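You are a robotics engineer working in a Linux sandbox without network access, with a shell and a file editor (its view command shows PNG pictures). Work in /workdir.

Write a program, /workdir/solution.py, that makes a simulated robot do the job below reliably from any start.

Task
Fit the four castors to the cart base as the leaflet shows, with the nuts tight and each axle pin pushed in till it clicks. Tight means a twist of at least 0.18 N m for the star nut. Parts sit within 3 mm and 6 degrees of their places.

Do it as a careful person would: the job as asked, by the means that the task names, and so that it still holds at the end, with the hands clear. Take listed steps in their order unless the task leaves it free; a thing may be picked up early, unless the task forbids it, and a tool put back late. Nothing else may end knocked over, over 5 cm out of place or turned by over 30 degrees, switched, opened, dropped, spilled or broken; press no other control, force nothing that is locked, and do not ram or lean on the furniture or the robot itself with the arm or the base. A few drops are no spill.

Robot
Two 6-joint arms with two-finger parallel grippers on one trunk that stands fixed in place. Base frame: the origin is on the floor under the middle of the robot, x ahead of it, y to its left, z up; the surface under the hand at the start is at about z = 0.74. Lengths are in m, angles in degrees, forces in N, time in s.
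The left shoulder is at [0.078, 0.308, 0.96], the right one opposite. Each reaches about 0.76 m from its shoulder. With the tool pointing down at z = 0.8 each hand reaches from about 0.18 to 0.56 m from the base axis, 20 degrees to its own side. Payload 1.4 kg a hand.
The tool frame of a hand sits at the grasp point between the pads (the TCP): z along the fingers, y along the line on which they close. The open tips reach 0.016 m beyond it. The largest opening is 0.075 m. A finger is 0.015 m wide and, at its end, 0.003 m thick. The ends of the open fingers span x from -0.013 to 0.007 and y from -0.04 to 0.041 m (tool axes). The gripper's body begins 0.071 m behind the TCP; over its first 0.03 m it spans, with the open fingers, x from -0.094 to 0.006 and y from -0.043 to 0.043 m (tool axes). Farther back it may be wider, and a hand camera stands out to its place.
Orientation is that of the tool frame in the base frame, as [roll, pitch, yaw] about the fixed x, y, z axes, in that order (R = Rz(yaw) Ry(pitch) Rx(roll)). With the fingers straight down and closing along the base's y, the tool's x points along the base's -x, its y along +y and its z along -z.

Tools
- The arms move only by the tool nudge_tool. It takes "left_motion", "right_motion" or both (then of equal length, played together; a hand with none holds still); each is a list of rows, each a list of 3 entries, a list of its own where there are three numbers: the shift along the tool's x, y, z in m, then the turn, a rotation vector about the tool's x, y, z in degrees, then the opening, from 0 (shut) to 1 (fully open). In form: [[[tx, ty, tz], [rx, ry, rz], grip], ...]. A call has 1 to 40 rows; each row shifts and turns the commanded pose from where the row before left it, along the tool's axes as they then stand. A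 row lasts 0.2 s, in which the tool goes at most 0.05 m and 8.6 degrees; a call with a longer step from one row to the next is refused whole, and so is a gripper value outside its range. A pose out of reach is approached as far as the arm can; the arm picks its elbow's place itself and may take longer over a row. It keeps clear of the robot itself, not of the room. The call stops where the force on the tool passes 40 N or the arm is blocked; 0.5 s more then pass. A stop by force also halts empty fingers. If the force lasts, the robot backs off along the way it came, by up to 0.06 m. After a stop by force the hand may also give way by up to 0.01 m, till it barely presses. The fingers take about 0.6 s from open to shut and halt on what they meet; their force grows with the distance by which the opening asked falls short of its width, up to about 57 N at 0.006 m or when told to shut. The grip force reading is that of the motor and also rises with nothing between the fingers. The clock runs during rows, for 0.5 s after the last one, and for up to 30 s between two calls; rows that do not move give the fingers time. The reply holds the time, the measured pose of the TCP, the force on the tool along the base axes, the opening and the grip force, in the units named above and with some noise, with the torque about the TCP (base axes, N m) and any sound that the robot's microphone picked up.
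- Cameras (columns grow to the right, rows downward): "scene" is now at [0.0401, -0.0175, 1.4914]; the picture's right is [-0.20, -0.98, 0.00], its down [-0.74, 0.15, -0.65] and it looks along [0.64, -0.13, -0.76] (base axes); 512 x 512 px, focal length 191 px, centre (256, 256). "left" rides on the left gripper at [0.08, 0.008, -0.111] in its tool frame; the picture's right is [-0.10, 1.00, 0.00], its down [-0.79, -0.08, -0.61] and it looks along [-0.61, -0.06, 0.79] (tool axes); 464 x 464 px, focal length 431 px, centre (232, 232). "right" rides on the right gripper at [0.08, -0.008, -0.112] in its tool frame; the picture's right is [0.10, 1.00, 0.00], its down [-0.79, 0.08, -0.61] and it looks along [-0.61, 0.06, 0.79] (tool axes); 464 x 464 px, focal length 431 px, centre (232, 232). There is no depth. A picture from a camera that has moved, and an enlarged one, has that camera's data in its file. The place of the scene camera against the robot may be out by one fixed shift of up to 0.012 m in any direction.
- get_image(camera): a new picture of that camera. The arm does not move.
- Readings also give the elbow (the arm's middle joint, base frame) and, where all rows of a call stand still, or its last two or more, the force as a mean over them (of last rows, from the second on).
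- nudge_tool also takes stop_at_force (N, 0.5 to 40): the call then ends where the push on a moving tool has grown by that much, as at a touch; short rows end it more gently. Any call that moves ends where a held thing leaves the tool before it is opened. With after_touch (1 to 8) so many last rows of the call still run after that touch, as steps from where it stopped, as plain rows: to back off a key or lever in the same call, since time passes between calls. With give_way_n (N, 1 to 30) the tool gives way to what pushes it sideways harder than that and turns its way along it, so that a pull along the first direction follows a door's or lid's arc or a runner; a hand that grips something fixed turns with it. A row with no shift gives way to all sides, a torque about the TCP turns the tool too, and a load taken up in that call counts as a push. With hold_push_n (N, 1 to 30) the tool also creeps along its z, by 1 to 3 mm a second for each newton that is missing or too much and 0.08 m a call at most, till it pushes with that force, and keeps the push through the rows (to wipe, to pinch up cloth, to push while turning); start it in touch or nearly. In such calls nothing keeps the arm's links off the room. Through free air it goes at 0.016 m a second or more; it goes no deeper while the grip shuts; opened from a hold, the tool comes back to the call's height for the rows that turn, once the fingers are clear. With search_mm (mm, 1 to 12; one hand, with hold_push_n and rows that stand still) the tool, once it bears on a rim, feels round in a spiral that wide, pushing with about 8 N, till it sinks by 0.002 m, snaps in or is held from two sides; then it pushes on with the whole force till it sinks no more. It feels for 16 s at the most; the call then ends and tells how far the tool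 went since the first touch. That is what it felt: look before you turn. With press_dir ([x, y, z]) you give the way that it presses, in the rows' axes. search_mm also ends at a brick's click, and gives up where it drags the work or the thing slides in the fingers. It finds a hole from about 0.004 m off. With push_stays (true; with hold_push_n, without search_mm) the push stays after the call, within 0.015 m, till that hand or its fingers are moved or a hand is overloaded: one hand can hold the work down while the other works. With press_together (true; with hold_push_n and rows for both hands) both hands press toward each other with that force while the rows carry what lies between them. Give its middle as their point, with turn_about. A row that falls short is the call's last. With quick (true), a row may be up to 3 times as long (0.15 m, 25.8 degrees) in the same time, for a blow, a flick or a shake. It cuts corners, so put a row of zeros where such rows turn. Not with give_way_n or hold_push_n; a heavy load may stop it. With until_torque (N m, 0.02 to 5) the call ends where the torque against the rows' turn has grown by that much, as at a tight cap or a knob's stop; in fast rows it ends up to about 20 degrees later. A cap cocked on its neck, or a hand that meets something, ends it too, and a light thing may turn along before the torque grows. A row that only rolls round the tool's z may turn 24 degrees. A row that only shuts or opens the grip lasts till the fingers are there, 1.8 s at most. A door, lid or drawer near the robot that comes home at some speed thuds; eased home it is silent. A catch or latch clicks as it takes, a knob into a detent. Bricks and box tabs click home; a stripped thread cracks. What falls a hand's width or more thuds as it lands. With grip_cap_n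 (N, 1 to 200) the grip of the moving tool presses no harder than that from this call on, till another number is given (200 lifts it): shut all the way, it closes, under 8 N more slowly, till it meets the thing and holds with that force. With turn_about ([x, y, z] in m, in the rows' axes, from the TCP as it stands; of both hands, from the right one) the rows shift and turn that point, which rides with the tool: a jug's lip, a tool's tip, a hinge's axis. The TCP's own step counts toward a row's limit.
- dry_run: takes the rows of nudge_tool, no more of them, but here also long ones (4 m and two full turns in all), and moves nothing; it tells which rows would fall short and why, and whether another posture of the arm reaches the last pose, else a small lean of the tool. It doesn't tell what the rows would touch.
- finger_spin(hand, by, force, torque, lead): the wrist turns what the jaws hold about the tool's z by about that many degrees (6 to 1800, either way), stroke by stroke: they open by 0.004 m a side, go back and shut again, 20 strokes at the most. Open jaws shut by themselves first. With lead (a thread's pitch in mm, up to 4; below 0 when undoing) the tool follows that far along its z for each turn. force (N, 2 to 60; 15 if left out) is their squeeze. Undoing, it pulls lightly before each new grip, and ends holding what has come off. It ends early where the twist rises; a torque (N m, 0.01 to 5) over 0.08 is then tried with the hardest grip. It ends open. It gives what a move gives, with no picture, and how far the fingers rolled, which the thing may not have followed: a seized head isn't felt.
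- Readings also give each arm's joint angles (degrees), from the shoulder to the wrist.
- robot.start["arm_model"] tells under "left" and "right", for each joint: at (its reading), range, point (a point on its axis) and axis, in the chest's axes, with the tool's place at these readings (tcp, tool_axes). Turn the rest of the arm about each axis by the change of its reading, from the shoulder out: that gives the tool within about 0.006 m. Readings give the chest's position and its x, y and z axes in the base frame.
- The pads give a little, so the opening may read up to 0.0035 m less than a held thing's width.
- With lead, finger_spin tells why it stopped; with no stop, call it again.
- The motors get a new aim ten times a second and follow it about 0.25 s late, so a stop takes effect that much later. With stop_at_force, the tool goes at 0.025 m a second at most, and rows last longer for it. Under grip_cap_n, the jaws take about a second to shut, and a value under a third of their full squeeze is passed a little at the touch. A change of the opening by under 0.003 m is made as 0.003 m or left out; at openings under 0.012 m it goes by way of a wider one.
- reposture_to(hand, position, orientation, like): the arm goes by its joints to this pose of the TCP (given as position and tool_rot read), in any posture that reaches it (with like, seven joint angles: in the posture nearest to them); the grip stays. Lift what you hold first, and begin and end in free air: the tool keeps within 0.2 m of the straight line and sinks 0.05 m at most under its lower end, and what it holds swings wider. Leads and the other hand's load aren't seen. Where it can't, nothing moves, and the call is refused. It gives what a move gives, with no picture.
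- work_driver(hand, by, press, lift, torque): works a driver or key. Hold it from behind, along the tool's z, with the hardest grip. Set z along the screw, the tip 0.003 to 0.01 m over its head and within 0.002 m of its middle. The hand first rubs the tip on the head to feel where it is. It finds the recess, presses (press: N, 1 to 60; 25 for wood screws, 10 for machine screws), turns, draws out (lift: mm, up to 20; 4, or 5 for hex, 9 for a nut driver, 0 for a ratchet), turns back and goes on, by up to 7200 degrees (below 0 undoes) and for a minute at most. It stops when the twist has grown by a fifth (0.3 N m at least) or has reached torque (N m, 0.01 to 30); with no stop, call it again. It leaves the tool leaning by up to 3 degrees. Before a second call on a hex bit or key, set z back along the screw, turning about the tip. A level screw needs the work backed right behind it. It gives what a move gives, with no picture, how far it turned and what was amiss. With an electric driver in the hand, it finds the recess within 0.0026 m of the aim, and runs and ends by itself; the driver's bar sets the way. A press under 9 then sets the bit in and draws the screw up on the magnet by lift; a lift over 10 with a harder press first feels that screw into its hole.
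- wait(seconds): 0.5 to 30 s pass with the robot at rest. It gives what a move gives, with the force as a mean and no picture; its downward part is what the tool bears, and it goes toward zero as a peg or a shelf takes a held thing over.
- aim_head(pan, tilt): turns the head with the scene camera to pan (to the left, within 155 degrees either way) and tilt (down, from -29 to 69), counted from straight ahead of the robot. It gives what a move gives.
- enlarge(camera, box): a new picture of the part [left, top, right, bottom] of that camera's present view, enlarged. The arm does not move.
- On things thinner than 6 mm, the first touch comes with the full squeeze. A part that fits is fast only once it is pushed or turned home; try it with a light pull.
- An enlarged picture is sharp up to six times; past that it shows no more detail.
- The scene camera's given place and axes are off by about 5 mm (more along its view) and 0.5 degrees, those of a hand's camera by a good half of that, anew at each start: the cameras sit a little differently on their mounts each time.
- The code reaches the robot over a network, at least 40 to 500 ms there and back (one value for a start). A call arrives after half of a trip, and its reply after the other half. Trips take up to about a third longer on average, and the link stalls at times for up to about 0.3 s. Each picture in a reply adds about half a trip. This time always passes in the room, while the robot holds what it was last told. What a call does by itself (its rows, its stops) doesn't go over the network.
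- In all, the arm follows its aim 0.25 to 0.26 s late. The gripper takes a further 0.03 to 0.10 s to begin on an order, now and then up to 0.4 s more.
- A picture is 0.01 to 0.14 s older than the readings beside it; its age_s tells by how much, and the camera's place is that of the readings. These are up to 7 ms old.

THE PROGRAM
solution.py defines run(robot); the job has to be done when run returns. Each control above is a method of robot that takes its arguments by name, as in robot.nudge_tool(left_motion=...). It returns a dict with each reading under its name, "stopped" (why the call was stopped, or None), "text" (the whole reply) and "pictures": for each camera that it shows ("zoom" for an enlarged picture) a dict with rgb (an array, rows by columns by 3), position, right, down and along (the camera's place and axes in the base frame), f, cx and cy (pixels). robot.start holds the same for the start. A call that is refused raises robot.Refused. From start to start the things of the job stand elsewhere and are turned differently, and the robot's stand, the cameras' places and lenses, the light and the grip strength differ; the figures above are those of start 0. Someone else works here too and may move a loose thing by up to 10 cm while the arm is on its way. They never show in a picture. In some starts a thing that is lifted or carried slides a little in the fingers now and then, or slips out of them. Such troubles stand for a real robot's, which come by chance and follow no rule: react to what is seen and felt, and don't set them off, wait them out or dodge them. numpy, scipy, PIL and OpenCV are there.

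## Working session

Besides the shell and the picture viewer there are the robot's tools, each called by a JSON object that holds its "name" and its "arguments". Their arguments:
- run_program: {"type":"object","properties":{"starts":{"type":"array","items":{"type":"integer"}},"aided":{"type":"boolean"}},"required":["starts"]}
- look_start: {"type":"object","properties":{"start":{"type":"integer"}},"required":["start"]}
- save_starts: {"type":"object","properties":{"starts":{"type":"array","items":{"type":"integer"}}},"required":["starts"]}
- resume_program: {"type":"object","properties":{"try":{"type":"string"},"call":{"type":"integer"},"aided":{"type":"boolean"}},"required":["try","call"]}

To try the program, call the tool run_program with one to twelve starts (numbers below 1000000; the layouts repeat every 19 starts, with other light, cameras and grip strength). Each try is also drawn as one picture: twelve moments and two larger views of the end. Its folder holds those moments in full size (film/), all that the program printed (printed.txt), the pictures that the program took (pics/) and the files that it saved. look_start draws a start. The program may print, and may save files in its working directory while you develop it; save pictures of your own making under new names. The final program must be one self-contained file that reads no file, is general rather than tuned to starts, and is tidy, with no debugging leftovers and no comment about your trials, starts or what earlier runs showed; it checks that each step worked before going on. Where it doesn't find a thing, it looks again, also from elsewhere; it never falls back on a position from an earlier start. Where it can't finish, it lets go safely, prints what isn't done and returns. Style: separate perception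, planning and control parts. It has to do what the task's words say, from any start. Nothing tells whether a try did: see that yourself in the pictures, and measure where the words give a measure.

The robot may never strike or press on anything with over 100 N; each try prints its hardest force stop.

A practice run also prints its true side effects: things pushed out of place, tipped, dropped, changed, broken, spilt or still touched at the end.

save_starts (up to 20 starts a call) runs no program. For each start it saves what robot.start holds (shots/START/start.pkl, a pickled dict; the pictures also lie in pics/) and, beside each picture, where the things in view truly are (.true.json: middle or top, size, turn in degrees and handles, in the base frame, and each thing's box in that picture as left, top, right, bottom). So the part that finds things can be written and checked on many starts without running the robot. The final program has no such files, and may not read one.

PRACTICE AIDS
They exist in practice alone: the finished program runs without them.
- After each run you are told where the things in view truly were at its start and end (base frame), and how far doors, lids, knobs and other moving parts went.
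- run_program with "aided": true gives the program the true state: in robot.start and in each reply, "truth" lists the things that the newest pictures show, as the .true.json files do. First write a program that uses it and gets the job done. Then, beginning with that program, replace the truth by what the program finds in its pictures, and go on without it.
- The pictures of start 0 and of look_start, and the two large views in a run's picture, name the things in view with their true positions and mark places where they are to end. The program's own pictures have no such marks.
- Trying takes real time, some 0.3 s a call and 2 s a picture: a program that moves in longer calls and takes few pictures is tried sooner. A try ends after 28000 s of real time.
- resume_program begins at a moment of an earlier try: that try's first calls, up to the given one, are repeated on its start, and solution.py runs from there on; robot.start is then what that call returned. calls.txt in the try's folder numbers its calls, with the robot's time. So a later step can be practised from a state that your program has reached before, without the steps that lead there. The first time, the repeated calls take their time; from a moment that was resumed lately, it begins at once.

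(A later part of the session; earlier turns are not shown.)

```bash
cd /workdir; cat src/p5_plan.py
```

```text
# ---------------------------------------------------------------- planning: room for the hand

def hand_points():
    """Points on the gripper in the tool's axes, and the side with which each moves as the fingers open."""
    points = []
    for z in (16, 14, 10, 6, 0, -7, -15, -24, -31, -38, -48, -71):
        front, back, inner, outer = (np.interp(-z, -FINGER[:, 0], column) for column in FINGER[:, 1:].T)
        for x in np.linspace(back, front, int((front - back) / (7 if z > -20 else 16)) + 2):
            points += [(x, side * y, z, side) for side in (1, -1) for y in (inner, outer)]
    body = np.r_[block((-94, -44, 6), (-45, 0, 45), (-71, -101)), block((-80, -10), (-35, 35), (-135, -170)),
                 block((20, 35, 50, 65), (-8, 8), (-113,))]
    points = np.r_[points, np.c_[body, np.zeros(len(body))]]
    return points[:, :3] * MM, points[:, 3]


HAND_POINTS, HAND_SIDES = hand_points()
CAMERA_POINTS = block((-12, 0, 12), (-12, 12), (-24, -12, 0)) * MM   # the housing, in the camera's axes


class Terrain:
    """The height of whatever stands on the table."""
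    CELL, ORIGIN, SIZE = 1.5 * MM, np.array([.1, -.8]), (560, 1070)

    def __init__(self, world, without=()):
        board = world.board.T
        self.heights, self.grown = np.full(self.SIZE, board[2, 3] - BOARD_THICK, np.float32), {}
        x, y = (self.ORIGIN[k] + self.CELL * np.arange(self.SIZE[k]) - board[k, 3] for k in (0, 1))
        self.heights[np.ix_(x > LEAFLET_X, np.abs(y) < LEAFLET_HALF)] += .3
        self.heights[:, np.abs(y) > WALL] += .3
        for thing in world.standing() + world.holders:
            for solid in thing.shape.solids if thing not in without else []:
                self.add(solid, thing.T)

    def cells(self, P):
        return np.clip(np.rint((P[..., :2] - self.ORIGIN) / self.CELL).astype(int), 0, np.array(self.SIZE) - 1)

    def add(self, solid, T):
        cells = self.cells(apply(T, solid.corners))
        (i, j), (k, m) = cells.min(0), cells.max(0) + 1
        x, y = np.meshgrid(self.ORIGIN[0] + self.CELL * np.arange(i, k), self.ORIGIN[1] + self.CELL * np.arange(j, m), indexing="ij")
        top, bottom = np.full(x.shape, np.inf), np.full(x.shape, -np.inf)
        for a, b, c, d in solid.planes @ inv(T):
            z = -(a * x + b * y + d - .4 * self.CELL * np.hypot(a, b)) / (c if abs(c) > 1e-6 else 1e-6)
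            top, bottom = (np.minimum(top, z), bottom) if c > -1e-6 else (top, np.maximum(bottom, z))
        patch = self.heights[i:k, j:m]
        patch[:] = np.where(top > bottom, np.maximum(patch, top), patch)

    def headroom(self, poses, points, margin):
        """For each pose, the least height of the points over anything within the margin beside them."""
        reach = int(round(margin / self.CELL))
        if reach not in self.grown:
            self.grown[reach] = cv2.dilate(self.heights, cv2.getStructuringElement(cv2.MORPH_ELLIPSE, (2 * reach + 1,) * 2))
        P = apply(poses, points)
        cells = self.cells(P)
        return (P[..., 2] - self.grown[reach][cells[..., 0], cells[..., 1]]).min(-1)


# ---------------------------------------------------------------- planning: grips

UP = np.array([0, 0, 1.])


class Grip:
    """A way to hold a part: the tool's pose in the part's axes, with the width held and a cost."""

    def __init__(self, centre, across, reach, tilt, width, cost=0., leans=(), spare=16):
        y, centre = np.array(across, float), np.array(centre) * MM
        R = np.c_[np.cross(UP, y), y, -UP]
        outline = np.r_[FINGER[5::-1, [1, 0]], FINGER[:6, [2, 0]]] * MM
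        side, depth = (outline @ turn("y", -tilt * DEG)[::2, ::2].T).T
        tip, level = depth.argmax(), depth.max() - reach * MM
        middle = (np.interp(level, depth[:tip + 1], side[:tip + 1]) + np.interp(-level, -depth[tip:], side[tip:])) / 2
        self.T = pose(R @ turn("y", -tilt * DEG), centre - R @ (middle, 0, level))
        self.width, self.cost, self.tilt, self.key = width * MM, cost, tilt, (width, tilt // 12)
        self.opening, self.gaps = min(width + spare, 74) * MM, (width + np.array([-4.5, 2 if width > 20 else .5])) * MM
        self.leant = [(np.eye(4), 0.)] + [(shift(*centre) @ pose(exp_rot(R[:, 0] * lean * side * DEG)) @ shift(*-centre), .5 + lean / 8)
                                          for lean in leans for side in (1, -1)]

    def holds(self, gap):
        return self.gaps[0] < gap < self.gaps[1]

    def closed(self, gap):
        """This grip once the fingers have halted at the gap."""
        grip = copy(self)
        grip.gaps = max(gap - 4.5 * MM, gap / 2), np.inf
        return grip

    def as_held(self, part):
        """This grip as it has turned out, with the part where it is seen in the fingers."""
        grip = copy(self)
        grip.T, grip.cost = inv(part.local), 0.
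        return grip


GRIPS = dict(
    pad=[Grip((x, 0, 5), (0, 1, 0), 3.5, tilt, 50, abs(tilt - 10) / 30 + abs(x) / 60)
         for x in (0, -20, 20) for tilt in (-10, 0, 10, 20, 30, 40)],
    fork=[Grip((x, 0, 16), (0, -1, 0), 7, tilt, 28.2, abs(tilt) / 30, (8, 14, 20) if tilt <= 0 else (), 19)
          for x, tilt in ((9.5, -20), (9, -10), (6.5, 0), (4, 10))]
    + [Grip((25, -1.6, 35), (0, side, 0), 8, tilt, 31.4, 1.5 + abs(tilt - 15) / 30, (8, 14, 20))
       for side in (1, -1) for tilt in (0, 15, 30)],
    nut=[Grip((0, 0, 11), (0, 1, 0), 6.5, tilt, 26.5, abs(tilt) / 25, (8, 15)) for tilt in (-30, -15, 0, 15, 25, 35, 42, 50)],
    wheel=[Grip((0, 0, 0), (1, 0, 0), 9, tilt, 53.8, abs(tilt - 15) / 30) for tilt in (-45, -15, 0, 15, 25, 35, 45)],
    pin=[Grip((-7.3, 0, 0), (0, side, 0), 3.7, tilt, 14, abs(tilt - 10) / 30)
         for side in (1, -1) for tilt in (-40, -15, 0, 10, 20, 30, 40, 50)])
PINCHES = dict(   # where a part can be pinched however it lies: place, axis, width and the opening to come with
    pad=[((0, 0, 4), 1, 50, 70), ((0, 0, 4), 2, 8, 36)],
    fork=[((25, -1.6, 35), 1, 31.4, 54), ((-30, 0, 2), 1, 36, 54), ((-30, 0, 2), 2, 3.8, 30)],
    nut=[((0, 0, 11), 1, 26.5, 42), ((0, 0, 8), 2, 16, 42)],
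    wheel=[((0, 0, 0), 0, 53.8, 74), ((0, 0, 0), 1, 20, 60)],
    pin=[((-7, 0, 0), 1, 14, 32)])
PIN_PROUD, NUT_PROUD = 10 * MM, 6.4 * MM   # pins and nuts are let go this far from home, then squeezed in or run down
GATES = dict(   # how far from where it is let go a part first meets what it goes onto
    pad=STUD_TOP * MM - BASE_TOP, fork=(STUD_TOP - PAD_THICK) * MM - BASE_TOP, wheel=36 * MM,
    nut=(STUD_TOP - PAD_THICK - PLATE_THICK) * MM - BASE_TOP - NUT_PROUD, pin=PIN_SHAFT * MM - PIN_PROUD)
RUN_UP = 26 * MM                           # the joints' friction settles over this much of a straight approach
NUT_TURNS = [Grip((0, 0, 11), (0, 1, 0), 3.5, tilt, 26.5, abs(tilt - 15) / 15) for tilt in (0, 8, 15, 22, 30)]
SQUEEZES = [Grip(AXLE + (0, (CHEEK + PIN_HEAD + PIN_PROUD / MM - CATCH) / 2, 0), (0, side, 0), 7, tilt, 57, abs(tilt - 10) / 30)
            for side in (1, -1) for tilt in (-15, 0, 10, 20, 30, 40)]
PEG_GRIPS = {(x, y): [Grip((x * PEG[0], y * PEG[1], PEG_TOP - 5), (y, 0, 0), 4.5, tilt, 5.8, abs(tilt - 20) / 30)
                      for tilt in (10, 20, 30)] for x in (1, -1) for y in (1, -1)}


def way_out(T):
    """The direction nearest to straight up in which open fingers leave what lies between them."""
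    up = UP - T[..., 2, 1, None] * T[..., :3, 1]
    return up / np.linalg.norm(up, axis=-1, keepdims=True)


def backed(T, distance, direction=None):
    return pose(T[..., :3, :3], T[..., :3, 3] + distance * (way_out(T) if direction is None else np.asarray(direction)))


def way_in(site):
    """The direction from which a part comes to its site."""
    return -site.T[:3, 0] if site.kind == "pin" else UP


def release_pose(site):
    return backed(site.T, dict(pin=PIN_PROUD, nut=NUT_PROUD).get(site.kind, 0), way_in(site))


# ---------------------------------------------------------------- planning: which hand takes a part where

class Pick:
    """How a part is taken up: the hand, the grip, and the tool's pose in the part's axes before and after it closes."""

    def __init__(self, hand, grip, before, after):
        self.hand, self.grip, self.before, self.after = hand, grip, before, after


class Drop:
    """Where a held part goes next, with the tool's pose in its axes there; final if that is its site."""

    def __init__(self, goal, tool, final=False):
        self.goal, self.tool, self.final = goal, tool, final

    def tool_pose(self, part, place):
        """The tool's pose at which the held part is at a place, as near to the planned pose as may be."""
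        return nearest_like(part.kind, place, place @ self.tool @ part.local) @ inv(part.local)


class Planner:
    CARRY = 6.   # the cost of one more carry

    def __init__(self, world):
        self.world, self.failures = world, Counter()

    def cloud(self, hand, gap):
        """Points on a hand and its camera, in the tool's axes."""
        return np.r_[HAND_POINTS + np.outer(HAND_SIDES, (0, gap / 2, 0)), apply(self.world.cameras[hand].local, CAMERA_POINTS)]

    def strain(self, hand, poses, rise=.03):
        """How awkward tool poses are for an arm, there and a little higher; infinite if out of reach."""
        tool = self.world.tools[hand]
        wrist = apply(poses, -tool.chain.TCP - (0, 0, tool.chain.WRIST))[..., 1] - self.world.board.T[1, 3]
        total = np.where(np.abs(wrist) < WALL - .04, 0, np.inf)
        for height, share in ((0, 1.), (rise, .5)):
            q = tool.chain.inverse(backed(poses, height, UP)) - tool.offset
            slack = tool.chain.slack(q) / DEG
            total = total + np.where(slack > 3 * share, share * (np.maximum(14 - slack, 0) / 8) ** 2, np.inf)
        return total + (np.maximum(50 * DEG - q[..., 2], 0) / (30 * DEG)) ** 2 + (q[..., 4] / (45 * DEG)) ** 2

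    def rate(self, hand, poses, gap, terrain):
        """The cost of having the tool at each of the poses, with the fingers open by the gap."""
        cost = np.full(poses.shape[:-2], np.inf)
        steep = (poses[..., 2, 2] < -.45) & (np.abs(poses[..., 2, 1]) < .8)
        cost[steep] = self.strain(hand, poses[steep]) + 2 * poses[steep][:, 2, 1] ** 2
        cloud = self.cloud(hand, gap)
        for margin, penalty in ((1.5 * MM, np.inf), (4.5 * MM, 1.5), (9 * MM, .5)):
            left = np.isfinite(cost)
            cost[left] += np.where(terrain.headroom(poses[left], cloud, margin) > .7 * MM, 0, penalty)
        return cost

    def options(self, kind, grips, hands, places, terrain, extra=lambda *_: 0):
        """For each hand, grip and pose of the part: the least cost, and the tool's pose in the part's axes."""
        likes = likenesses(kind, 72 if len(places) == 1 else 24)
        costs = np.zeros((len(hands), len(grips), len(places)))
        tools = np.zeros(costs.shape + (4, 4))
        for (h, hand), (g, grip) in product(enumerate(hands), enumerate(grips)):
            poses = np.array(places)[:, None] @ likes @ grip.T
            cost = self.rate(hand, poses, grip.opening, terrain) + extra(hand, grip, poses)
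            costs[h, g], tools[h, g] = cost.min(1) + grip.cost / 2, likes[cost.argmin(1)] @ grip.T
        return costs, tools

    def arrivals(self, site, grips, hands, terrain):
        def extra(hand, grip, poses):
            if site.kind == "pin":
                return self.rate(hand, backed(poses, GATES["pin"] + RUN_UP, way_in(site)), grip.width, terrain) / 3
            return np.where(poses[..., 2, 2] < -.8, 0, self.CARRY)

        return self.options(site.kind, grips, hands, [release_pose(site)], terrain, extra)

    def free_places(self, part, axes, terrain):
        """Poses with the given axes in which a part can be put down, on the base or on the board."""
        world = self.world
        spots = [apply(world.base.T, (x, y, 0)) for x, y in ((0, 0), (-.04, 0), (.04, 0), (0, .05), (0, -.05), (0, .1), (0, -.1))]
        spots += world.grid((-.13, -.07, 0), (-.39, -.35, .26, .36))
        places = np.concatenate([world.lying(part.kind, axes, spot) for spot in spots])
        places = places[np.ptp(world.support(apply(places, part.shape.corners[::2])), axis=1) < MM]
        return places[terrain.headroom(places, part.shape.rows[::3, :3], 12 * MM) > -1.5 * MM]

    def onward(self, stops, site, terrain):
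        """The cost of getting a part from each of the stopovers to a site."""
        between = self.options(site.kind, GRIPS[site.kind], HANDS, stops, terrain)[0]
        end = self.arrivals(site, GRIPS[site.kind], HANDS, terrain)[0]
        to_go = np.full(len(stops), np.inf)
        for _ in range(3):
            rest = np.minimum(end, (between + to_go).min(2, keepdims=True))
            to_go = self.CARRY + (between + rest).min((0, 1))
        return to_go

    def carries(self, part, site, grips, hands, terrain, so_far=0., direct=True):
        """For each hand, grip and place to leave a part, its site first: the cost to the site, the tool's pose; and the places."""
        places = [release_pose(site)]
        costs, tools = self.arrivals(site, grips, hands, terrain)
        costs = costs + so_far + (0 if direct else np.inf)
        if costs.min() > self.CARRY:
            period = dict(nut=15, pad=180, wheel=180).get(part.kind, 360)
            stops = list(self.free_places(part, turn("z", np.arange(0, period, 15) * DEG), terrain))
            if stops:
                here, there = self.options(part.kind, grips, hands, stops, terrain)
                costs = np.concatenate([costs, so_far + here + self.onward(stops, site, terrain)], 2)
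                places, tools = places + stops, np.concatenate([tools, there], 2)
        return costs, tools, places

    def pick(self, part, site, without=()):
        """How to take up a part for the cheapest way to a site; None if there is none."""
        terrain, grips, likes = Terrain(self.world, [part, *without]), GRIPS[part.kind], likenesses(part.kind, 72)
        costs, picks = np.zeros((len(HANDS), len(grips), 1)), {}
        for (h, hand), (g, grip) in product(enumerate(HANDS), enumerate(grips)):
            tools = np.array([likes @ lean @ grip.T for lean, _ in grip.leant])
            cost = self.rate(hand, part.T @ tools, grip.opening, terrain) + [[extra] for _, extra in grip.leant]
            at = np.unravel_index(cost.argmin(), cost.shape)
            costs[h, g] = cost[at] + grip.cost / 2 + self.failures[part, grip.key]
            picks[h, g] = Pick(hand, grip, tools[at], likes[at[1]] @ grip.T)
        if costs.min() < 2 * self.CARRY:
            total = self.carries(part, site, grips, HANDS, terrain, costs)[0]
            if np.isfinite(total.min()):
                h, g, n = np.unravel_index(total.argmin(), total.shape)
                DEBUG("pick", part.kind, part.middle, site.corner, "start %.1f total %.1f" % (costs[h, g, 0], total.min()), HANDS[h], "grip", g, grips[g].tilt, n)
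                return picks[h, g]

    def grab(self, part, without=()):
        """How to take up a part anyhow, so that it can be laid down better; None if it is out of reach."""
        terrain, best = Terrain(self.world, without), (np.inf, None)
        spins, tilts = pose(turn("z", np.arange(72) * 5 * DEG)), [*range(-30, 45, 8), 45, 48, 51, 54]
        for (centre, axis, width, opening), tilt, reach, short in product(PINCHES[part.kind], tilts, (3, 6.5), (0, 4)):
            grip = Grip((-short, 0, 0), (0, 1, 0), reach, tilt, width, 0, (7, 14), opening - width)
            about, axes = shift(*apply(part.T, np.array(centre) * MM)), (part.T @ likenesses(part.kind, 72))[:, :3, axis]
            poses = np.array([about @ spins @ lean @ grip.T for lean, _ in grip.leant])
            along = poses[..., :3, 1] @ axes.T
            askew = np.arccos(np.abs(along).max(-1).clip(max=1)) / DEG
            for hand in HANDS:
                cost = np.full(askew.shape, np.inf)
                cost[askew < 32] = self.rate(hand, poses[askew < 32], grip.opening, terrain)
                cost += (askew / 12) ** 2 + abs(tilt - 10) / 15 + short / 4 + (6.5 - reach) / 3 + self.failures[part, grip.key]
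                at = np.unravel_index(cost.argmin(), cost.shape)
                if cost[at] < best[0]:
                    k = np.abs(along[at]).argmax()
                    squared = about @ pose(exp_rot(np.cross(axes[k] * np.sign(along[at][k]), poses[at][:3, 1]))) @ inv(about) @ part.T
                    grip.gaps = np.array([.6 * width, opening - 6]) * MM
                    best = cost[at], Pick(hand, grip, inv(part.T) @ poses[at], inv(squared) @ poses[at]), askew[at], at[0], reach, short
        DEBUG("grab", part.kind, part.middle, "%.1f" % best[0], best[1] and (best[1].hand, best[1].grip.tilt, best[1].grip.width), np.array(best[2:]))
        return best[1]

    def drop(self, part, site, hand, grip, direct):
        """The next place of a held part on its cheapest way to a site; None if there is none."""
        costs, tools, places = self.carries(part, site, [grip.as_held(part)], [hand], Terrain(self.world), direct=direct)
        n = costs.argmin()
        DEBUG("drop", part.kind, "%.1f" % costs.min(), n, places[n][:2, 3])
        return Drop(places[n], tools[0, 0, n], n == 0) if np.isfinite(costs.min()) else None

    def unload(self, part, hand, grip):
        """A free place for a held part, in a pose in which it stays put and is as near upright as may be."""
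        terrain, likes = Terrain(self.world), likenesses(part.kind, 72)[:, :3, :3]
        tools = hanging(np.arange(0, 360, 30)[:, None] * DEG, np.arange(-30, 55, 6) * DEG).reshape(-1, 3, 3)
        places, lifts = self.free_places(part, tools @ part.local[:3, :3], terrain), np.array([0, 6, 15])[:, None] * MM
        stable = [R for R, _, _ in ALL_RESTS[part.kind] if part.kind != "wheel" or R[2, 1] in (0, 1)]
        off = [np.arccos((places[:, 2, :3] @ (R @ likes)[:, 2].T).max(1).clip(-1, 1)) / DEG for R in stable]
        places = backed(places, lifts[..., None], UP)
        cost = self.rate(hand, places @ inv(part.local), grip.opening, terrain) + np.min(off, 0) / 4 + off[0] / 30 + lifts / MM
        if not np.isfinite(cost).any():
            raise Trouble("there is no place to put the %s down" % part.kind)
        at = np.unravel_index(cost.argmin(), cost.shape)
        DEBUG("unload %.1f" % cost.min(), at[0], places[at][:3, 3], np.array(off)[:, at[1]])
        return Drop(places[at], inv(part.local))

    def blocker(self, part):
        """How to take up a loose neighbour without which a part could be taken: the neighbour and the pick, or None."""
        loose = [p for p in self.world.loose() if p is not part and np.linalg.norm(p.middle - part.middle) < .22]
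        loose.sort(key=lambda p: np.linalg.norm(p.middle - part.middle))
        for group in [g for count in (1, 2) for g in combinations(loose[:4], count)] + [loose]:
            if self.grab(part, group):
                return next(((p, pick) for p in sorted(group, key=lambda p: p.middle[0]) for pick in [self.grab(p)] if pick), None)

    def arc(self, site):
        """The hand and grip that turn a nut best, and the nut's first and last heading in a clockwise stroke."""
        terrain, best = Terrain(self.world, [site.part]), (np.inf,)
        angles = -np.arange(72) * 10 * DEG
        for hand, grip in product(HANDS, NUT_TURNS):
            poses = site.T @ pose(turn("z", angles)) @ grip.T
            cost = np.maximum(*(self.rate(hand, backed(poses, up, UP), grip.opening, terrain) for up in (-2 * MM, NUT_PROUD)))
            for first, steps in product(range(36), range(4, 19)):
                run = cost[first:first + steps + 3]
                total = 54 / steps + run.mean() + run.max() / 2 + grip.cost
                best = (total, hand, grip, angles[first], angles[first + steps]) if total < best[0] else best
        if not np.isfinite(best[0]):
            raise Trouble("no hand can turn the nut")
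        DEBUG("arc %.1f" % best[0], best[1], best[2].tilt, np.array(best[3:]) / DEG)
        return best[1:]

    def choose(self, frame, grips, hands=HANDS):
        """The best of the hands, and the best of the grips on a thing."""
        terrain, local = Terrain(self.world), np.array([grip.T for grip in grips])
        costs = np.array([self.rate(hand, frame.T @ local, grips[0].opening, terrain) + [grip.cost for grip in grips] for hand in hands])
        if not np.isfinite(costs.min()):
            raise Trouble("no hand reaches the %s" % frame.kind)
        h, g = np.unravel_index(costs.argmin(), costs.shape)
        return hands[h], grips[g]

    def base_handles(self):
        """A grip for each hand on the near peg at its side of the base."""
        base = self.world.base
        places = {corner: apply(base.T, np.r_[PEG * corner, 0] * MM) for corner in PEG_GRIPS}
        return dict(self.choose(base, PEG_GRIPS[min(places, key=lambda c: places[c][0] - side * places[c][1])], [hand])
                    for hand, side in zip(HANDS, (1, -1)))

    def sweep(self, part, gap):
        """How to rake a part nearer with the open fingertips: the hand, their pose behind it, and the way they go."""
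        world, best = self.world, (np.inf,)
        terrain, others = Terrain(world), Terrain(world, [part])
        middle = np.r_[part.middle[:2], max(world.support(part.middle), world.board.T[2, 3]) + 2 * MM]
        outline = part.shape.rows[::3, :3]
        for hand in HANDS:
            radial = heading(middle - world.tools[hand].chain.root)
            for aside in np.arange(-30, 31, 10) * DEG:
                outward = turn("z", radial + aside)[:, 0]
                free = others.headroom(backed(part.T, -np.arange(1, 16)[:, None] * .01, outward), outline, 3 * MM) > -2 * MM
                length = .01 * np.argmin(np.r_[free, False])
                tilts = np.arange(10, 53, 3)[:, None] * DEG
                R = hanging(radial + aside, tilts)
                beyond = np.arange(0, .08, .003)[:, None]
                poses = pose(R, middle + beyond * outward - R @ (FINGER[0, [1, 3, 0]] * MM))
                cost = self.rate(hand, poses, gap, terrain) + 3 * tilts + 20 * beyond[:, 0] + 2 * abs(aside) - 40 * min(length, .1)
                at = np.unravel_index(cost.argmin(), cost.shape)
                if length > .015 and cost[at] < best[0]:
                    best = cost[at], hand, poses[at], -outward * (length + .004)
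        if not np.isfinite(best[0]):
            return None
        return best[1:]

    def vantage(self, point, part=None, distances=(.18, .22, .26, .3, .34, .38)):
        """A hand, and a pose for it from which its camera has a clear view of a point or of a part there."""
        world, terrain, choices = self.world, Terrain(self.world), []
        for hand, aside, tilt in product(HANDS, (0, -25, 25, -50, 50), (-15, 0, 15, 28)):
            mount = world.cameras[hand].local
            R = hanging(heading(point - world.tools[hand].chain.root) + aside * DEG, tilt * DEG)
            sight = R @ mount[:3, :3] @ (0, -.2, 1)
            poses = pose(R, point - np.outer(distances, sight) - R @ mount[:3, 3])
            cost = self.rate(hand, backed(poses, -.02, UP), .07, terrain) + 20 * np.array(distances) + abs(aside) / 50 + abs(tilt) / 30
            choices.append((cost.min(), hand, poses[cost.argmin()]))
        choices = [c for c in sorted(choices, key=lambda c: c[0])[:10] if np.isfinite(c[0])]
        if not choices:
            raise Trouble("no hand can look there")
        return min(choices, key=lambda c: c[0] - (8 * world.share_in_sight(*c[1:], part) if part else 0))[1:]

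    def base_cost(self, T):
        """How hard the worst stud of a base at T is to reach with an upright tool, through a quarter turn."""
        studs = apply(T, block((STUD[0], -STUD[0]), (STUD[1], -STUD[1]), (STUD_TOP,)) * MM)
        poses = pose(hanging(np.arange(-180, 180, 15) * DEG)[None], studs[:, None])
        return np.min([np.sort(self.strain(hand, poses, .02), 1)[:, 2] for hand in HANDS], 0).clip(max=50).max()

    def base_goal(self):
        """A pose for the base from which the hands reach all four corners, with its near studs over the board."""
        world, base = self.world, self.world.base
        terrain = Terrain(world, [base] + [p for p in world.parts if p.parent is not world.board])
        now = inv(world.board.T) @ base.T
        rim, best = base.shape.rows[base.shape.rows[:, 2] < 2 * MM, :3], []
        for x in np.arange(STUD[0] * MM - BOARD_HALF[0] + .002, now[0, 3] + .02, .01):
            for y in now[1, 3] + np.arange(-.06, .061, .01):
                T = nearest_like("base", world.board.T @ shift(x, y), base.T)
                if terrain.headroom(T, rim, 14 * MM) > -2 * MM:
                    best.append((self.base_cost(T) + 15 * abs(y - now[1, 3]) + 5 * abs(x - now[0, 3]), T))
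        return min(best, key=lambda b: b[0])[1] if best else base.T

    def way(self, hand, goal, gap, clear=.018):
        """Tool poses from where a hand is to the goal, passing over everything with what it holds."""
        tool, held = self.world.tools[hand], self.world.held(hand)
        cloud = np.r_[self.cloud(hand, gap), apply(held.local, held.shape.rows[::2, :3])] if held else self.cloud(hand, gap)
        poses = tool.chain.between(tool.T, goal, np.linspace(0, 1, 41))
        needed = poses[:, 2, 3] + clear - np.maximum(Terrain(self.world).headroom(poses, cloud, .012), -.1)
        along = np.r_[0, np.cumsum(np.linalg.norm(np.diff(poses[:, :2, 3], axis=0), axis=1) + .002)]
        poses[:, 2, 3] = np.maximum(poses[:, 2, 3], (needed - .5 * np.abs(along - along[:, None])).max(1))
        return poses
```

```bash
cd /workdir; cat src/p6_arm.py; cat src/p2_shapes.py
```

```text
# ---------------------------------------------------------------- control: one arm

def drive(motions, **options):
    """Plays the rows of one arm, or of both together; tells whether all of them ran."""
    robot, count = next((arm.robot, len(rows)) for arm, rows in motions.items())
    for first in range(0, count, 40):
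        reply = robot.nudge_tool(**{arm.hand + "_motion": rows[first:first + 40] for arm, rows in motions.items()}, **options)
        stopped = reply["stopped"] or "now the measured" in reply["text"] or "out of reach" in reply["text"]
        for arm in motions:
            arm.note(reply)
            arm.aim = arm.read if stopped else arm.aim
        HEARD(reply)
        if stopped:
            return False
    return True


class Arm:
    """Moves a tool to true poses, making up for the joints' offsets and friction."""
    FULL_GAP = .075
    STRIDE, TWIST = .035, 7.5 * DEG                    # the most that one row moves
    STIFFNESS = np.array([80, 80, 80, 14, 10, 10])     # of the joints, in N m a radian

    def __init__(self, robot, hand, tool):
        self.robot, self.hand, self.tool, self.chain = robot, hand, tool, tool.chain
        self.note(robot.start)
        self.aim, self.opening = self.read, min(self.gap, self.FULL_GAP)
        self.grip, self.parked = None, False

    def note(self, reply):
        self.read, self.gap = read_pose(reply, self.hand), reply[self.hand + "_finger_gap"]
        self.twist, self.text = reply[self.hand + "_wrist_torque"][2], reply["text"]
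        self.tool.q = self.chain.inverse(self.read)

    def joints(self, T):
        """The readings at which the tool is truly at T, or as near as the joints allow."""
        return np.clip(self.chain.inverse(T, 9 * DEG) - self.tool.offset, self.chain.LOW + DEG, self.chain.HIGH - DEG)

    def rows(self, poses, openings=None):
        self.parked, rows = False, []
        for T, opening in zip(poses, [self.opening] * len(poses) if openings is None else openings):
            step = inv(self.aim) @ T
            rows.append([step[:3, 3].tolist(), (log_rot(step[:3, :3]) / DEG).tolist(), float(opening / self.FULL_GAP)])
            self.aim, self.opening = T, opening
        return rows

    def play(self, poses, openings=None, **options):
        """Commands a pose for each row; tells whether all rows ran."""
        return drive({self: self.rows(poses, openings)}, **options)

    def paced(self, start, joints, stride):
        """Evenly timed poses along a path of joint angles."""
        joints = np.r_[start[None], np.reshape(joints, (-1, 6))]
        poses = self.chain.forward(joints)
        steps = np.array([difference(a, b) for a, b in zip(poses[1:], poses)])
        time = np.r_[0, np.cumsum(np.maximum(np.linalg.norm(steps[:, :3], axis=1) / stride,
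                                             np.linalg.norm(steps[:, 3:], axis=1) / self.TWIST) + 1e-9)]
        ticks = np.linspace(0, time[-1], int(time[-1]) + 2)[1:]
        return list(self.chain.forward(np.array([np.interp(ticks, time, column) for column in joints.T]).T))

    def follow(self, *stretches, stride=STRIDE, **options):
        """Goes along each run of true poses in turn, pausing for a row between them."""
        rows, at = [], self.chain.inverse(self.aim)
        for poses in stretches:
            joints = self.joints(poses)
            rows += rows[-1:] + self.paced(at, joints, stride)
            at = joints[-1]
        return self.play(rows, **options)

    def slide(self, T, stride=STRIDE):
        """Goes straight to a pose near by."""
        return self.follow(line(self.tool.T, T), stride=stride)

    def set_gap(self, gap, rows=4):
        return self.play([self.aim] * rows, [min(gap, self.FULL_GAP)] * rows)

    def nudge(self, change):
        """Changes the commanded joint angles by a little."""
        aim = self.chain.inverse(self.aim)
        return self.play(self.paced(aim, aim + change, .008))

    def short_of(self, goal, direction):
        return (self.tool.T[:3, 3] - goal[:3, 3]) @ direction

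    def home_in(self, goal):
        for _ in range(4):
            if np.linalg.norm(difference(self.tool.T, goal) / spread(2, 3)) > 1:
                self.nudge(.8 * (self.joints(goal) - self.tool.q))

    def swing(self, poses, pause=0, stride=STRIDE, **options):
        """Goes along true poses, the first of which is where the tool is meant to be now, keeping the command's lead."""
        joints, aim = self.joints(poses), self.chain.inverse(self.aim)
        rows = self.paced(aim, joints[1:] + aim - joints[0], stride)
        return self.play(rows + rows[-1:] * pause, **options)

    def glide(self, goal, direction, start, end, step=4 * MM, lag=5 * MM):
        """Closes in on a goal along a line, from one distance to another, in short steps that each correct the last.

        Every joint keeps moving one way, so its friction stays the same. It ends early where the tool is
        held back by the lag. Gives the distance that is left."""
        distances = np.linspace(start, end, max(1, round(abs(start - end) / step)) + 1)
        wanted = self.joints(backed(goal, distances[:, None], direction))
        stuck, held_back = np.zeros(6), max(0, self.short_of(goal, direction) - start)
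        for k in range(1, len(distances)):
            before = self.tool.q
            error, ahead = wanted[k - 1] - before, wanted[k] - wanted[k - 1]
            still = np.abs(ahead) < .08 * DEG
            ran = self.nudge(ahead + np.where(still, .7, max(.35, .8 / k)) * error + stuck * still * np.sign(error) * .08 * DEG)
            error = wanted[k] - self.tool.q
            stuck = (np.abs(self.tool.q - before) < .07 * DEG) & (np.abs(error) > .08 * DEG)
            left = self.short_of(goal, direction)
            DEBUG("  glide %.1f left %.1f" % (distances[k] / MM, left / MM), difference(self.tool.T, backed(goal, left, direction)) / spread(1, 1))
            if not ran or left - distances[k] > lag + held_back:
                break
        return self.short_of(goal, direction)

    def feed(self, goal, direction, enough, feel=(), lag=4 * MM):
        """Feeds a held part on to a goal, with the command about the lag ahead of it at the most.

        Where the part is held back it is steered to each of the sideways offsets in turn; with none it is not steered
        at all. Ends with the push taken off."""
        across = np.linalg.svd(direction[None])[2][1:]
        asked, offsets, aside = self.short_of(goal, direction), iter(feel), np.zeros(2)
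        for _ in range(len(feel) + 30):
            left = self.short_of(goal, direction)
            step = np.clip(min(asked, left + 2 * MM) - (left - lag), 0, 3 * MM)
            if left < enough and (left - asked > lag / 2 or left < -2 * MM):
                break
            held_back = step < MM
            aside, lag = (next(offsets, None), lag + .4 * MM) if held_back else (.7 * aside, lag)
            if aside is None:
                break
            level = backed(shift(*aside @ across) @ goal, left, direction)
            here, ahead = self.joints(np.array([level, backed(level, -step, direction)]))
            asked = min(asked, left + 2 * MM) - step
            if not self.nudge(bool(feel) * (.9 if held_back else .4) * (here - self.tool.q) + ahead - here):
                return
            DEBUG("  feed %.1f left %.1f" % (asked / MM, self.short_of(goal, direction) / MM), aside / MM, difference(self.tool.T, backed(goal, self.short_of(goal, direction), direction)) / spread(1, 1))
        here, back = self.joints(np.array([self.tool.T, backed(self.tool.T, self.short_of(goal, direction) - asked, direction)]))
        self.nudge(back - here)

    def push(self, goal, direction, enough, lag=24 * MM):
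        """Pushes a held part straight on to a goal, with the command the lag ahead of it at the most.

        Where the part is held back, the command leads in each joint by as much as that joint gives, so that the
        push stays straight. Ends with the push taken off."""
        def command(distance):
            return lead + self.joints(backed(goal, distance, direction)) - self.chain.inverse(self.aim)

        left = asked = self.short_of(goal, direction)
        lead = self.chain.inverse(self.aim) - .7 * self.tool.q - .3 * self.joints(backed(goal, left, direction))
        while left > enough and left - asked < lag - MM and asked > -lag:
            asked = max(min(asked, left) - 4 * MM, left - lag)
            torques = direction @ self.chain.jacobian(self.tool.q)[:3]
            give = torques / self.STIFFNESS / (torques ** 2 / self.STIFFNESS).sum()
            straight = max(asked, left - 4 * MM)
            if not self.nudge(command(straight) + (asked - straight) * give):
                return
            left = self.short_of(goal, direction)
            DEBUG("  push %.1f left %.1f" % (asked / MM, left / MM), difference(self.tool.T, backed(goal, left, direction)) / spread(1, 1))
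        self.nudge(command(left))


# ---------------------------------------------------------------- models of the kit (drawn in mm)

ANY, DARK, RED, BLUE, GLOSSY = range(5)   # how a surface stands out from what lies behind it


def block(xs, ys, zs):
    return np.array([(x, y, z) for x in xs for y in ys for z in zs], float)


def lathe(profile, axis=2, centre=(0, 0, 0), sides=24):
    """Corners of a turned body; the profile lists (radius, place along the axis)."""
    a = np.arange(sides) * 2 * np.pi / sides
    rings = [np.c_[r * np.cos(a), r * np.sin(a), np.full(sides, h)] for r, h in profile]
    return np.roll(np.concatenate(rings), axis + 1, 1) + centre


class Solid:
    def __init__(self, corners):
        self.hull = ConvexHull(np.asarray(corners, float) * MM)
        self.corners = self.hull.points[self.hull.vertices]
        self.planes = np.unique(self.hull.equations.round(7), axis=0)
        self.centre = (self.corners.min(0) + self.corners.max(0)) / 2
        self.radius = np.linalg.norm(self.corners - self.centre, axis=1).max()

    def depth(self, P):
        return -(P @ self.planes[:, :3].T + self.planes[:, 3]).max(1)

    def hides(self, eye, P, margin):
        """Which sight lines from the eye to the points P pass through the solid, grown by the margin."""
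        a = self.planes[:, :3] @ eye + self.planes[:, 3] - margin
        b = P @ self.planes[:, :3].T + self.planes[:, 3] - margin
        t = a / np.where(a == b, 1e-12, a - b)
        enter = np.where(a > 0, np.where(b >= 0, 2, t), 0).max(1)
        return enter < np.where((a <= 0) & (b > 0), t, 1).min(1)


class Shape:
    """Convex solids, with points on their edges: place, direction, both face normals, tone, crease weight."""

    def __init__(self):
        self.solids, self.rows, self.owner = [], [], []

    def solid(self, corners, tone=ANY, step=2.5, crease=.5):
        solid = Solid(corners)
        hull, due = solid.hull, .5
        for i, face in enumerate(hull.simplices if tone is not None else []):
            for k, j in enumerate(hull.neighbors[i]):
                n, m = hull.equations[i, :3], hull.equations[j, :3]
                if j < i or n @ m > .99999:
                    continue
                a, b = hull.points[np.delete(face, k)]
                length = np.linalg.norm(b - a)
                count, due = divmod(due + length / (step * MM), 1)
                for s in (np.arange(count) + .5) / max(count, 1):
                    self.rows.append(np.r_[a + s * (b - a), (b - a) / length, n, m, tone, crease * (n @ m < .8)])
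                    self.owner.append(len(self.solids))
        self.solids.append(solid)
        return self

    def ring(self, centre, radius, axis, facing=1, count=12, weight=1.):
        """The rim of a hole or of a patch of colour on a flat face."""
        normal = np.eye(3)[axis] * facing
        for spoke in lathe([(1, 0)], axis, sides=count):
            self.rows.append(np.r_[(centre + radius * spoke) * MM, np.cross(normal, spoke), normal, normal, ANY, weight])
            self.owner.append(-1)
        return self

    def glossy_top(self):
        """Marks the rim of the top face, which is black from afar but may shine from near by."""
        for row in self.rows:
            row[12] = GLOSSY if max(row[8], row[11]) > .9 else row[12]
        return self

    def done(self, keep=None):
        rows, owner = np.reshape(self.rows, (-1, 14)), np.array(self.owner)
        for i, solid in enumerate(self.solids):
            free = (owner == i) | (owner < 0) | (solid.depth(rows[:, :3]) < -.05 * MM)
            rows, owner = rows[free], owner[free]
        self.rows = rows[keep(rows[:, :3] / MM)] if keep else rows
        corners = np.concatenate([s.corners for s in self.solids])
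        self.corners = corners[ConvexHull(corners).vertices]
        self.centre = (corners.min(0) + corners.max(0)) / 2
        self.radius = np.linalg.norm(corners - self.centre, axis=1).max()
        return self

    def outline(self, eye):
        """Edge points that face the eye: place, direction, inward direction, tone and weight."""
        P, D, n, m = self.rows[:, :12].reshape(-1, 4, 3).transpose(1, 0, 2)
        front, other = ((eye - P) * n).sum(1) > 0, ((eye - P) * m).sum(1) > 0
        rim = front != other
        weight = np.where(rim, 1, front * self.rows[:, 13])
        rows = np.c_[P, D, -n - m, self.rows[:, 12] * rim, weight][weight > 0]
        for solid in self.solids:
            rows = rows[~solid.hides(eye, rows[:, :3], -.15 * MM)]
        return rows


BOARD_HALF, BOARD_THICK = np.array([.1764, .4415]), .009
BASE_HALF, BASE_TOP = np.array([.102, .152]), .0255
STUD, PEG = np.array([78, 67]), np.array([78, 127])
STUD_TOP, PEG_TOP = 49, 37
PAD_THICK, PLATE_THICK = 8, 3.8
FORK_HOLES, AXLE = (-35, 25), np.array([25, 0, 35])
CHEEK, CATCH = 14.1, 17.3
PIN_HEAD, PIN_SHAFT = 13.3, 27.2
STEPS = ("pad", "fork", "nut", "wheel", "pin")


def bevelled(x, y, bottom, top, bevel):
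    return np.r_[block((-x, x), (-y, y), (bottom + bevel, top - bevel)),
                 block((bevel - x, x - bevel), (bevel - y, y - bevel), (bottom, top))]


def board_shape():
    x, y = BOARD_HALF / MM
    return (Shape().solid(block((-x, x), (-y, y), (-9, -4)), step=10, crease=0)
            .solid(block((5.5 - x, x - 5.5), (5.5 - y, y - 5.5), (-.5, 0)), step=10, crease=1)
            .done(lambda P: np.abs(P[:, 2] + .3) > .25))


def base_shape():
    top = BASE_TOP / MM
    shape = Shape().solid(bevelled(*BASE_HALF / MM, 0, top, 1), step=6, crease=0)
    for corner in block((1, -1), (1, -1), (0,)):
        for place, height, tip in ((STUD, STUD_TOP, 1.75), (PEG, PEG_TOP, 2.25)):
            shape.solid(lathe([(2.9, top), (2.9, height - 2), (tip, height)], 2, np.r_[place, 0] * corner, 16), step=2, crease=0)
    return shape.done()


def pad_shape():
    shape = Shape().solid(bevelled(52, 25, 0, PAD_THICK, .75), DARK, 3, 0)
    for x in (-30, 30):
        shape.ring((x, 0, PAD_THICK), 3.75, 2)
    return shape.done()


def fork_shape():
    shape = Shape().solid(block((-52, 52), (-18, 18), (0, PLATE_THICK)))
    cheek = [(25 + side * half, z) for side in (1, -1) for half, z in ((22.5, PLATE_THICK), (22.5, 5.5), (9.6, 43.9))]
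    for side in (1, -1):
        shape.solid([(x, side * y, z) for x, z in cheek for y in (10.9, CHEEK)], step=3)
    shape.ring(AXLE + (0, CHEEK, 0), 3.1, 1, 1, 8).ring(AXLE + (0, -10.9, 0), 3.1, 1, 1, 8).ring(AXLE + (0, 10.9, 0), 3.1, 1, -1, 8)
    shape.solid(lathe([(6.8, -CHEEK), (6.8, -CATCH)], 1, AXLE, 16), DARK, crease=0)
    for x in (10.3, 39.6):
        shape.solid(block((x - 1.5, x + 1.5), (-11, 11), (PLATE_THICK, 10.3)), None)
    for x in FORK_HOLES:
        shape.ring((x, 0, PLATE_THICK), 3.3, 2)
    return shape.done()


def nut_shape():
    shape = Shape().solid(lathe([(11.9, 6), (11.9, 16)]), DARK, 1.5, .3).solid(lathe([(8, 0), (8, 6)]), DARK, 2, 0)
    for lobe in lathe([(9.5, 0)], sides=6):
        shape.solid(lathe([(4.5, 6), (4.5, 16)], 2, lobe, 12), DARK, 1.5, .3)
    return shape.glossy_top().ring((0, 0, 16), 3.2, 2, 1, 10).ring((0, 0, 0), 3.2, 2, -1, 10).done()


def wheel_shape():
    shape = Shape().solid(lathe([(24.9, -10), (26.9, -6.9), (26.9, 6.9), (24.9, 10)], 1, sides=40), BLUE, 3, 0)
    for side in (1, -1):
        shape.ring((0, 10 * side, 0), 19, 1, side, 36).ring((0, 10 * side, 0), 3.8, 1, side, 10)
    return shape.done()


def pin_shape():
    return (Shape().solid(lathe([(7, -PIN_HEAD), (7, 0)], 0), RED, 1.5, 0)
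            .solid(lathe([(2.93, 0), (2.93, 23.3), (1.5, PIN_SHAFT)], 0, sides=16), step=2, crease=0).done())


def cradle_shape():
    return Shape().solid(block((-22, 22), (-14, 14), (0, 8)), None).done()


def rest_shape():
    return (Shape().solid(block((-14, -8), (-9, 9), (0, 7)), None)
            .solid(block((11, 23), (-7, 7), (0, 11)), None)
            .solid(block((11, 23), (4, 7), (11, 15)), None).solid(block((11, 23), (-7, -4), (11, 15)), None).done())


FINGER = np.array([   # z, x of the straight edge, x of the flared edge, inner face, outer face
    (16, 6.7, -3.85, 0, 2.7), (14, 6.6, -5.7, .2, 2.9), (6, 6.6, -14.9, .1, 4.7), (-7, 6, -26.3, .8, 7.3),
    (-24, 6.9, -41, 1.8, 12.8), (-38, 6.6, -60, 2, 21), (-48, 6.6, -96, 3, 28), (-71, 6.6, -98, 3, 28)])


def finger_shape(side):
    shape = Shape()
    for rows in (FINGER[:4], FINGER[3:6], FINGER[5:]):
        corners = [(x, side * y, z) for z, front, back, inner, outer in rows
                   for x, y in ((front, inner), (front, outer), (back, inner), (back, inner + 2))]
        shape.solid(corners, DARK, 1.5, 0)
    return shape.done(lambda P: P[:, 2] > -23)


SHAPES = dict(board=board_shape(), base=base_shape(), pad=pad_shape(), fork=fork_shape(), nut=nut_shape(),
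              wheel=wheel_shape(), pin=pin_shape(), cradle=cradle_shape(), rest=rest_shape())

HALF_TURNS = {axis: pose(turn(axis, np.pi)) for axis in "xyz"}
SYMMETRY = dict(   # the half turns that leave a thing as it is, and the axis about which any turn serves as well
    board=("z", None), base=("z", None), pad=("z", None), fork=("", None), nut=("", "z"), wheel=("z", "y"), pin=("", "x"))


def likenesses(kind, steps=24):
    flips, axis = SYMMETRY[kind]
    spins = pose(turn(axis, np.arange(steps) * 2 * np.pi / steps)) if axis else np.eye(4)[None]
    return np.concatenate([spins] + [HALF_TURNS[flip] @ spins for flip in flips])


def nearest_like(kind, goal, T):
    """Of the poses that serve as well as the goal, the one that is turned least from T."""
    flips, axis = SYMMETRY[kind]
    options = [goal] + [goal @ HALF_TURNS[flip] for flip in flips]
    if axis:
        j, k = ("xyz".index(axis) + np.array([1, 2])) % 3
        offsets = [inv(G) @ T for G in options]
        options = [G @ pose(turn(axis, np.arctan2(D[k, j] - D[j, k], D[j, j] + D[k, k]))) for G, D in zip(options, offsets)]
    return max(options, key=lambda G: np.trace(G[:3, :3].T @ T[:3, :3]))


def alike(kind, A, B):
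    """Whether a plan for a thing at one pose still serves with the thing at the other."""
    change = difference(nearest_like(kind, A, B), B)
    return np.linalg.norm(change[:3]) < .01 and np.linalg.norm(change[3:]) < 10 * DEG


class Site:
    """The place of one part on the base, or on the fork that has been fitted there."""

    def __init__(self, kind, corner, carrier, mm, yaw=0.):
        self.kind, self.corner, self.carrier = kind, corner, carrier
        self.part, self.done = None, False
        self.local = pose(turn("z", yaw * DEG), np.array(mm) * MM)

    @property
    def parent(self):
        return self.carrier.part if isinstance(self.carrier, Site) else self.carrier

    @property
    def T(self):
        return (self.parent or self.carrier).T @ self.local

    def misfit(self, T):
        """Shift in the site's axes, and turn, by which a part at T is out of place."""
        D = inv(nearest_like(self.kind, self.T, T)) @ T
        return apply(inv(self.T), T[:3, 3]), np.linalg.norm(log_rot(D[:3, :3]))


def leaflet_sites(base):
    """All sites in the leaflet's order of steps. Cheeks face outward; a pin goes in opposite the catch."""
    sites, top = [], BASE_TOP / MM
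    for corner in ((1, 1), (1, -1), (-1, 1), (-1, -1)):
        (x, y), side = STUD * corner, corner[1]
        fork = Site("fork", corner, base, (x, y - side * FORK_HOLES[0], top + PAD_THICK), 90 * side)
        sites += [Site("pad", corner, base, (x, side * (STUD[1] + PEG[1]) / 2, top), 90), fork,
                  Site("nut", corner, base, (x, y, top + PAD_THICK + PLATE_THICK)),
                  Site("wheel", corner, fork, AXLE), Site("pin", corner, fork, AXLE + (0, CHEEK, 0), -90)]
    return sorted(sites, key=lambda site: STEPS.index(site.kind))
```

```bash
cd /workdir; for s in 100 101 102 103 104 105 106 107 108 109; do echo "== $s"; grep -E "SITE|TROUBLE|FAILED|GAVE" runs/021_start$s/log.txt | awk '{$1=$1};1' | cut -c1-70 | uniq -f1 -c | grep -v "SITE" | head -14; done; cat dev/main.py
```

```text
== 100
      9 [1602] TROUBLE no hand reaches the fork
      1 [1602] FAILED no hand reaches the fork
      9 [2233] TROUBLE no hand reaches the fork
      1 [2233] FAILED no hand reaches the fork
== 101
      1 [315] TROUBLE the fingers did not get hold of the fork
      1 [1233] TROUBLE the wheel does not sit in its place
      6 [1254] TROUBLE the fingers did not get hold of the wheel
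      1 [1340] TROUBLE the wheel is no longer where it was
      1 [1389] TROUBLE the wheel does not sit in its place
      1 [1389] FAILED the wheel does not sit in its place
      9 [1813] TROUBLE no hand reaches the fork
      1 [1813] FAILED no hand reaches the fork
== 102
      1 [425] TROUBLE the fingers did not get hold of the fork
      1 [687] TROUBLE the fork is no longer where it was
      1 [770] TROUBLE the hand was stopped as it came near
      4 [1027] TROUBLE the nut is no longer where it was
== 103
      3 [1143] TROUBLE the wheel does not sit in its place
      6 [1276] TROUBLE the wheel is no longer where it was
      1 [1311] FAILED the wheel is no longer where it was
      8 [1318] TROUBLE the wheel is no longer where it was
      1 [1385] TROUBLE the fingers did not get hold of the wheel
      1 [1385] FAILED the fingers did not get hold of the wheel
      9 [1389] TROUBLE the wheel is no longer where it was
      1 [1445] FAILED the wheel is no longer where it was
== 104
      5 [12] TROUBLE the base is no longer where it was
== 105
      1 [340] TROUBLE the fingers did not get hold of the fork
      1 [475] TROUBLE the hand was stopped on its way
      1 [476] TROUBLE the fork slipped out
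      9 [718] TROUBLE the base is no longer where it was
      1 [790] FAILED the base is no longer where it was
== 106
      1 [483] TROUBLE the nut is no longer where it was
      1 [1759] FAILED it took too many goes
== 107
== 108
      1 [587] TROUBLE the fingers did not get hold of the fork
      1 [983] TROUBLE the fingers did not get hold of the nut
      1 [985] TROUBLE the nut is no longer where it was
      1 [1001] TROUBLE the fingers did not get hold of the nut
      4 [1003] TROUBLE the nut is no longer where it was
      1 [1042] TROUBLE the fingers did not get hold of the nut
== 109
      1 [221] TROUBLE the fingers did not get hold of the pad
      1 [589] TROUBLE the fingers did not get hold of the fork
      1 [604] TROUBLE the hand was stopped on its way
      1 [605] TROUBLE the fork slipped out
      2 [975] TROUBLE the fingers did not get hold of the nut
      2 [1113] TROUBLE no nut can be got at
      1 [1122] TROUBLE the nut is no longer where it was
      6 [1134] TROUBLE no nut can be got at
      1 [1160] FAILED no nut can be got at
      1 [1331] TROUBLE the fingers did not get hold of the wheel
import traceback
TARGET=[];FAR=globals().get('FAR')
if FAR:
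    pick0=Planner.pick
    Planner.pick=lambda s,part,site: pick0(s,part,site) if not TARGET or part is TARGET[0] else None
def WANTED(job,site):
    ok=site.kind in KINDS and (SITES is None or (int(site.T[0,3]>job.world.base.T[0,3]),int(site.T[1,3]>job.world.base.T[1,3])) in SITES)
    if ok and FAR:
        c=[p for p in job.world.loose() if p.kind==site.kind]
        TARGET[:]=[max(c,key=lambda p:p.T[0,3])] if c and site.kind in FAR else []
        if TARGET: job.chosen=TARGET[0]
    if ok: DEBUG('=====',site.kind,site.corner,site.T[:2,3]);CHECKPOINT(job)
    return ok
def CHECKPOINT(job):
    r=job.world.robot;job.world.robot=None
    for a in job.arms.values(): a.robot=None
    try: open('state_%04d.pkl'%r.n,'wb').write(dumps(job))
    except Exception as e: DEBUG('nocheck',e)
    job.world.robot=r
    for a in job.arms.values(): a.robot=r
import io,types
class PK(pickle.Pickler):
    def persistent_id(s,o):
        if isinstance(o,type) and globals().get(o.__name__) is o and o.__module__==Job.__module__: return ('c',o.__name__)
        if isinstance(o,Shape):
            for k,v in SHAPES.items():
                if v is o: return ('s',k)
            return ('f',int(np.sign(o.centre[1])))
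class UP_(pickle.Unpickler):
    def persistent_load(s,p): return globals()[p[1]] if p[0]=='c' else SHAPES[p[1]] if p[0]=='s' else finger_shape(p[1])
def dumps(o):
    if o.world.wide is not None: o.world.wide.maps={};o.world.wide.rgb=None;o.world.wide.slopes=None
    o.world.preview.rgb=None
    f=io.BytesIO();PK(f).dump(o);return f.getvalue()
def restore(path,robot):
    job=UP_(open(path,'rb')).load();job.world.robot=robot
    for a in job.arms.values(): a.robot=robot
    return job
def SUMMARY(job):
    return ' '.join(k+':'+''.join('+' if s.done else '-' for s in job.order(k)) for k in STEPS)
def run(robot):
    robot=Rec(robot);LOG[:]=[open('log.txt','w'),robot];fails=[]
    try:
        if STATE:
            robot.n=int(STATE[-8:-4]);job=restore(STATE,robot)
        else:
            job=Job(robot);job.persist(job.bring_base,tries=6)
        dead=set()
        for kind in STEPS:
            todo=[s for s in job.order(kind) if not s.done and s.corner not in dead]
            for site in todo:
                if not WANTED(job,site): continue
                n0=robot.n
                def step(site):
                    if robot.n>n0+420: raise SystemError('site cap')
                    return job.advance(site)
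                try: job.persist(step,site)
                except Trouble as t:
                    DEBUG('FAILED',t);fails.append('%s@%d %s'%(kind,robot.n,t))
                    if kind in('pad','fork','wheel'): dead.add(site.corner)
                    if any(job.world.held(h) for h in HANDS) or len(fails)>3: raise
            if todo and kind in KINDS: job.survey()
        CHECKPOINT(job)
        for a in job.arms.values(): job.park(a)
    except Exception:
        DEBUG(traceback.format_exc());print(traceback.format_exc()[-200:])
    print(SUMMARY(job),fails,robot.n,'calls %.0f s'%(time.time()-robot.t0))
```

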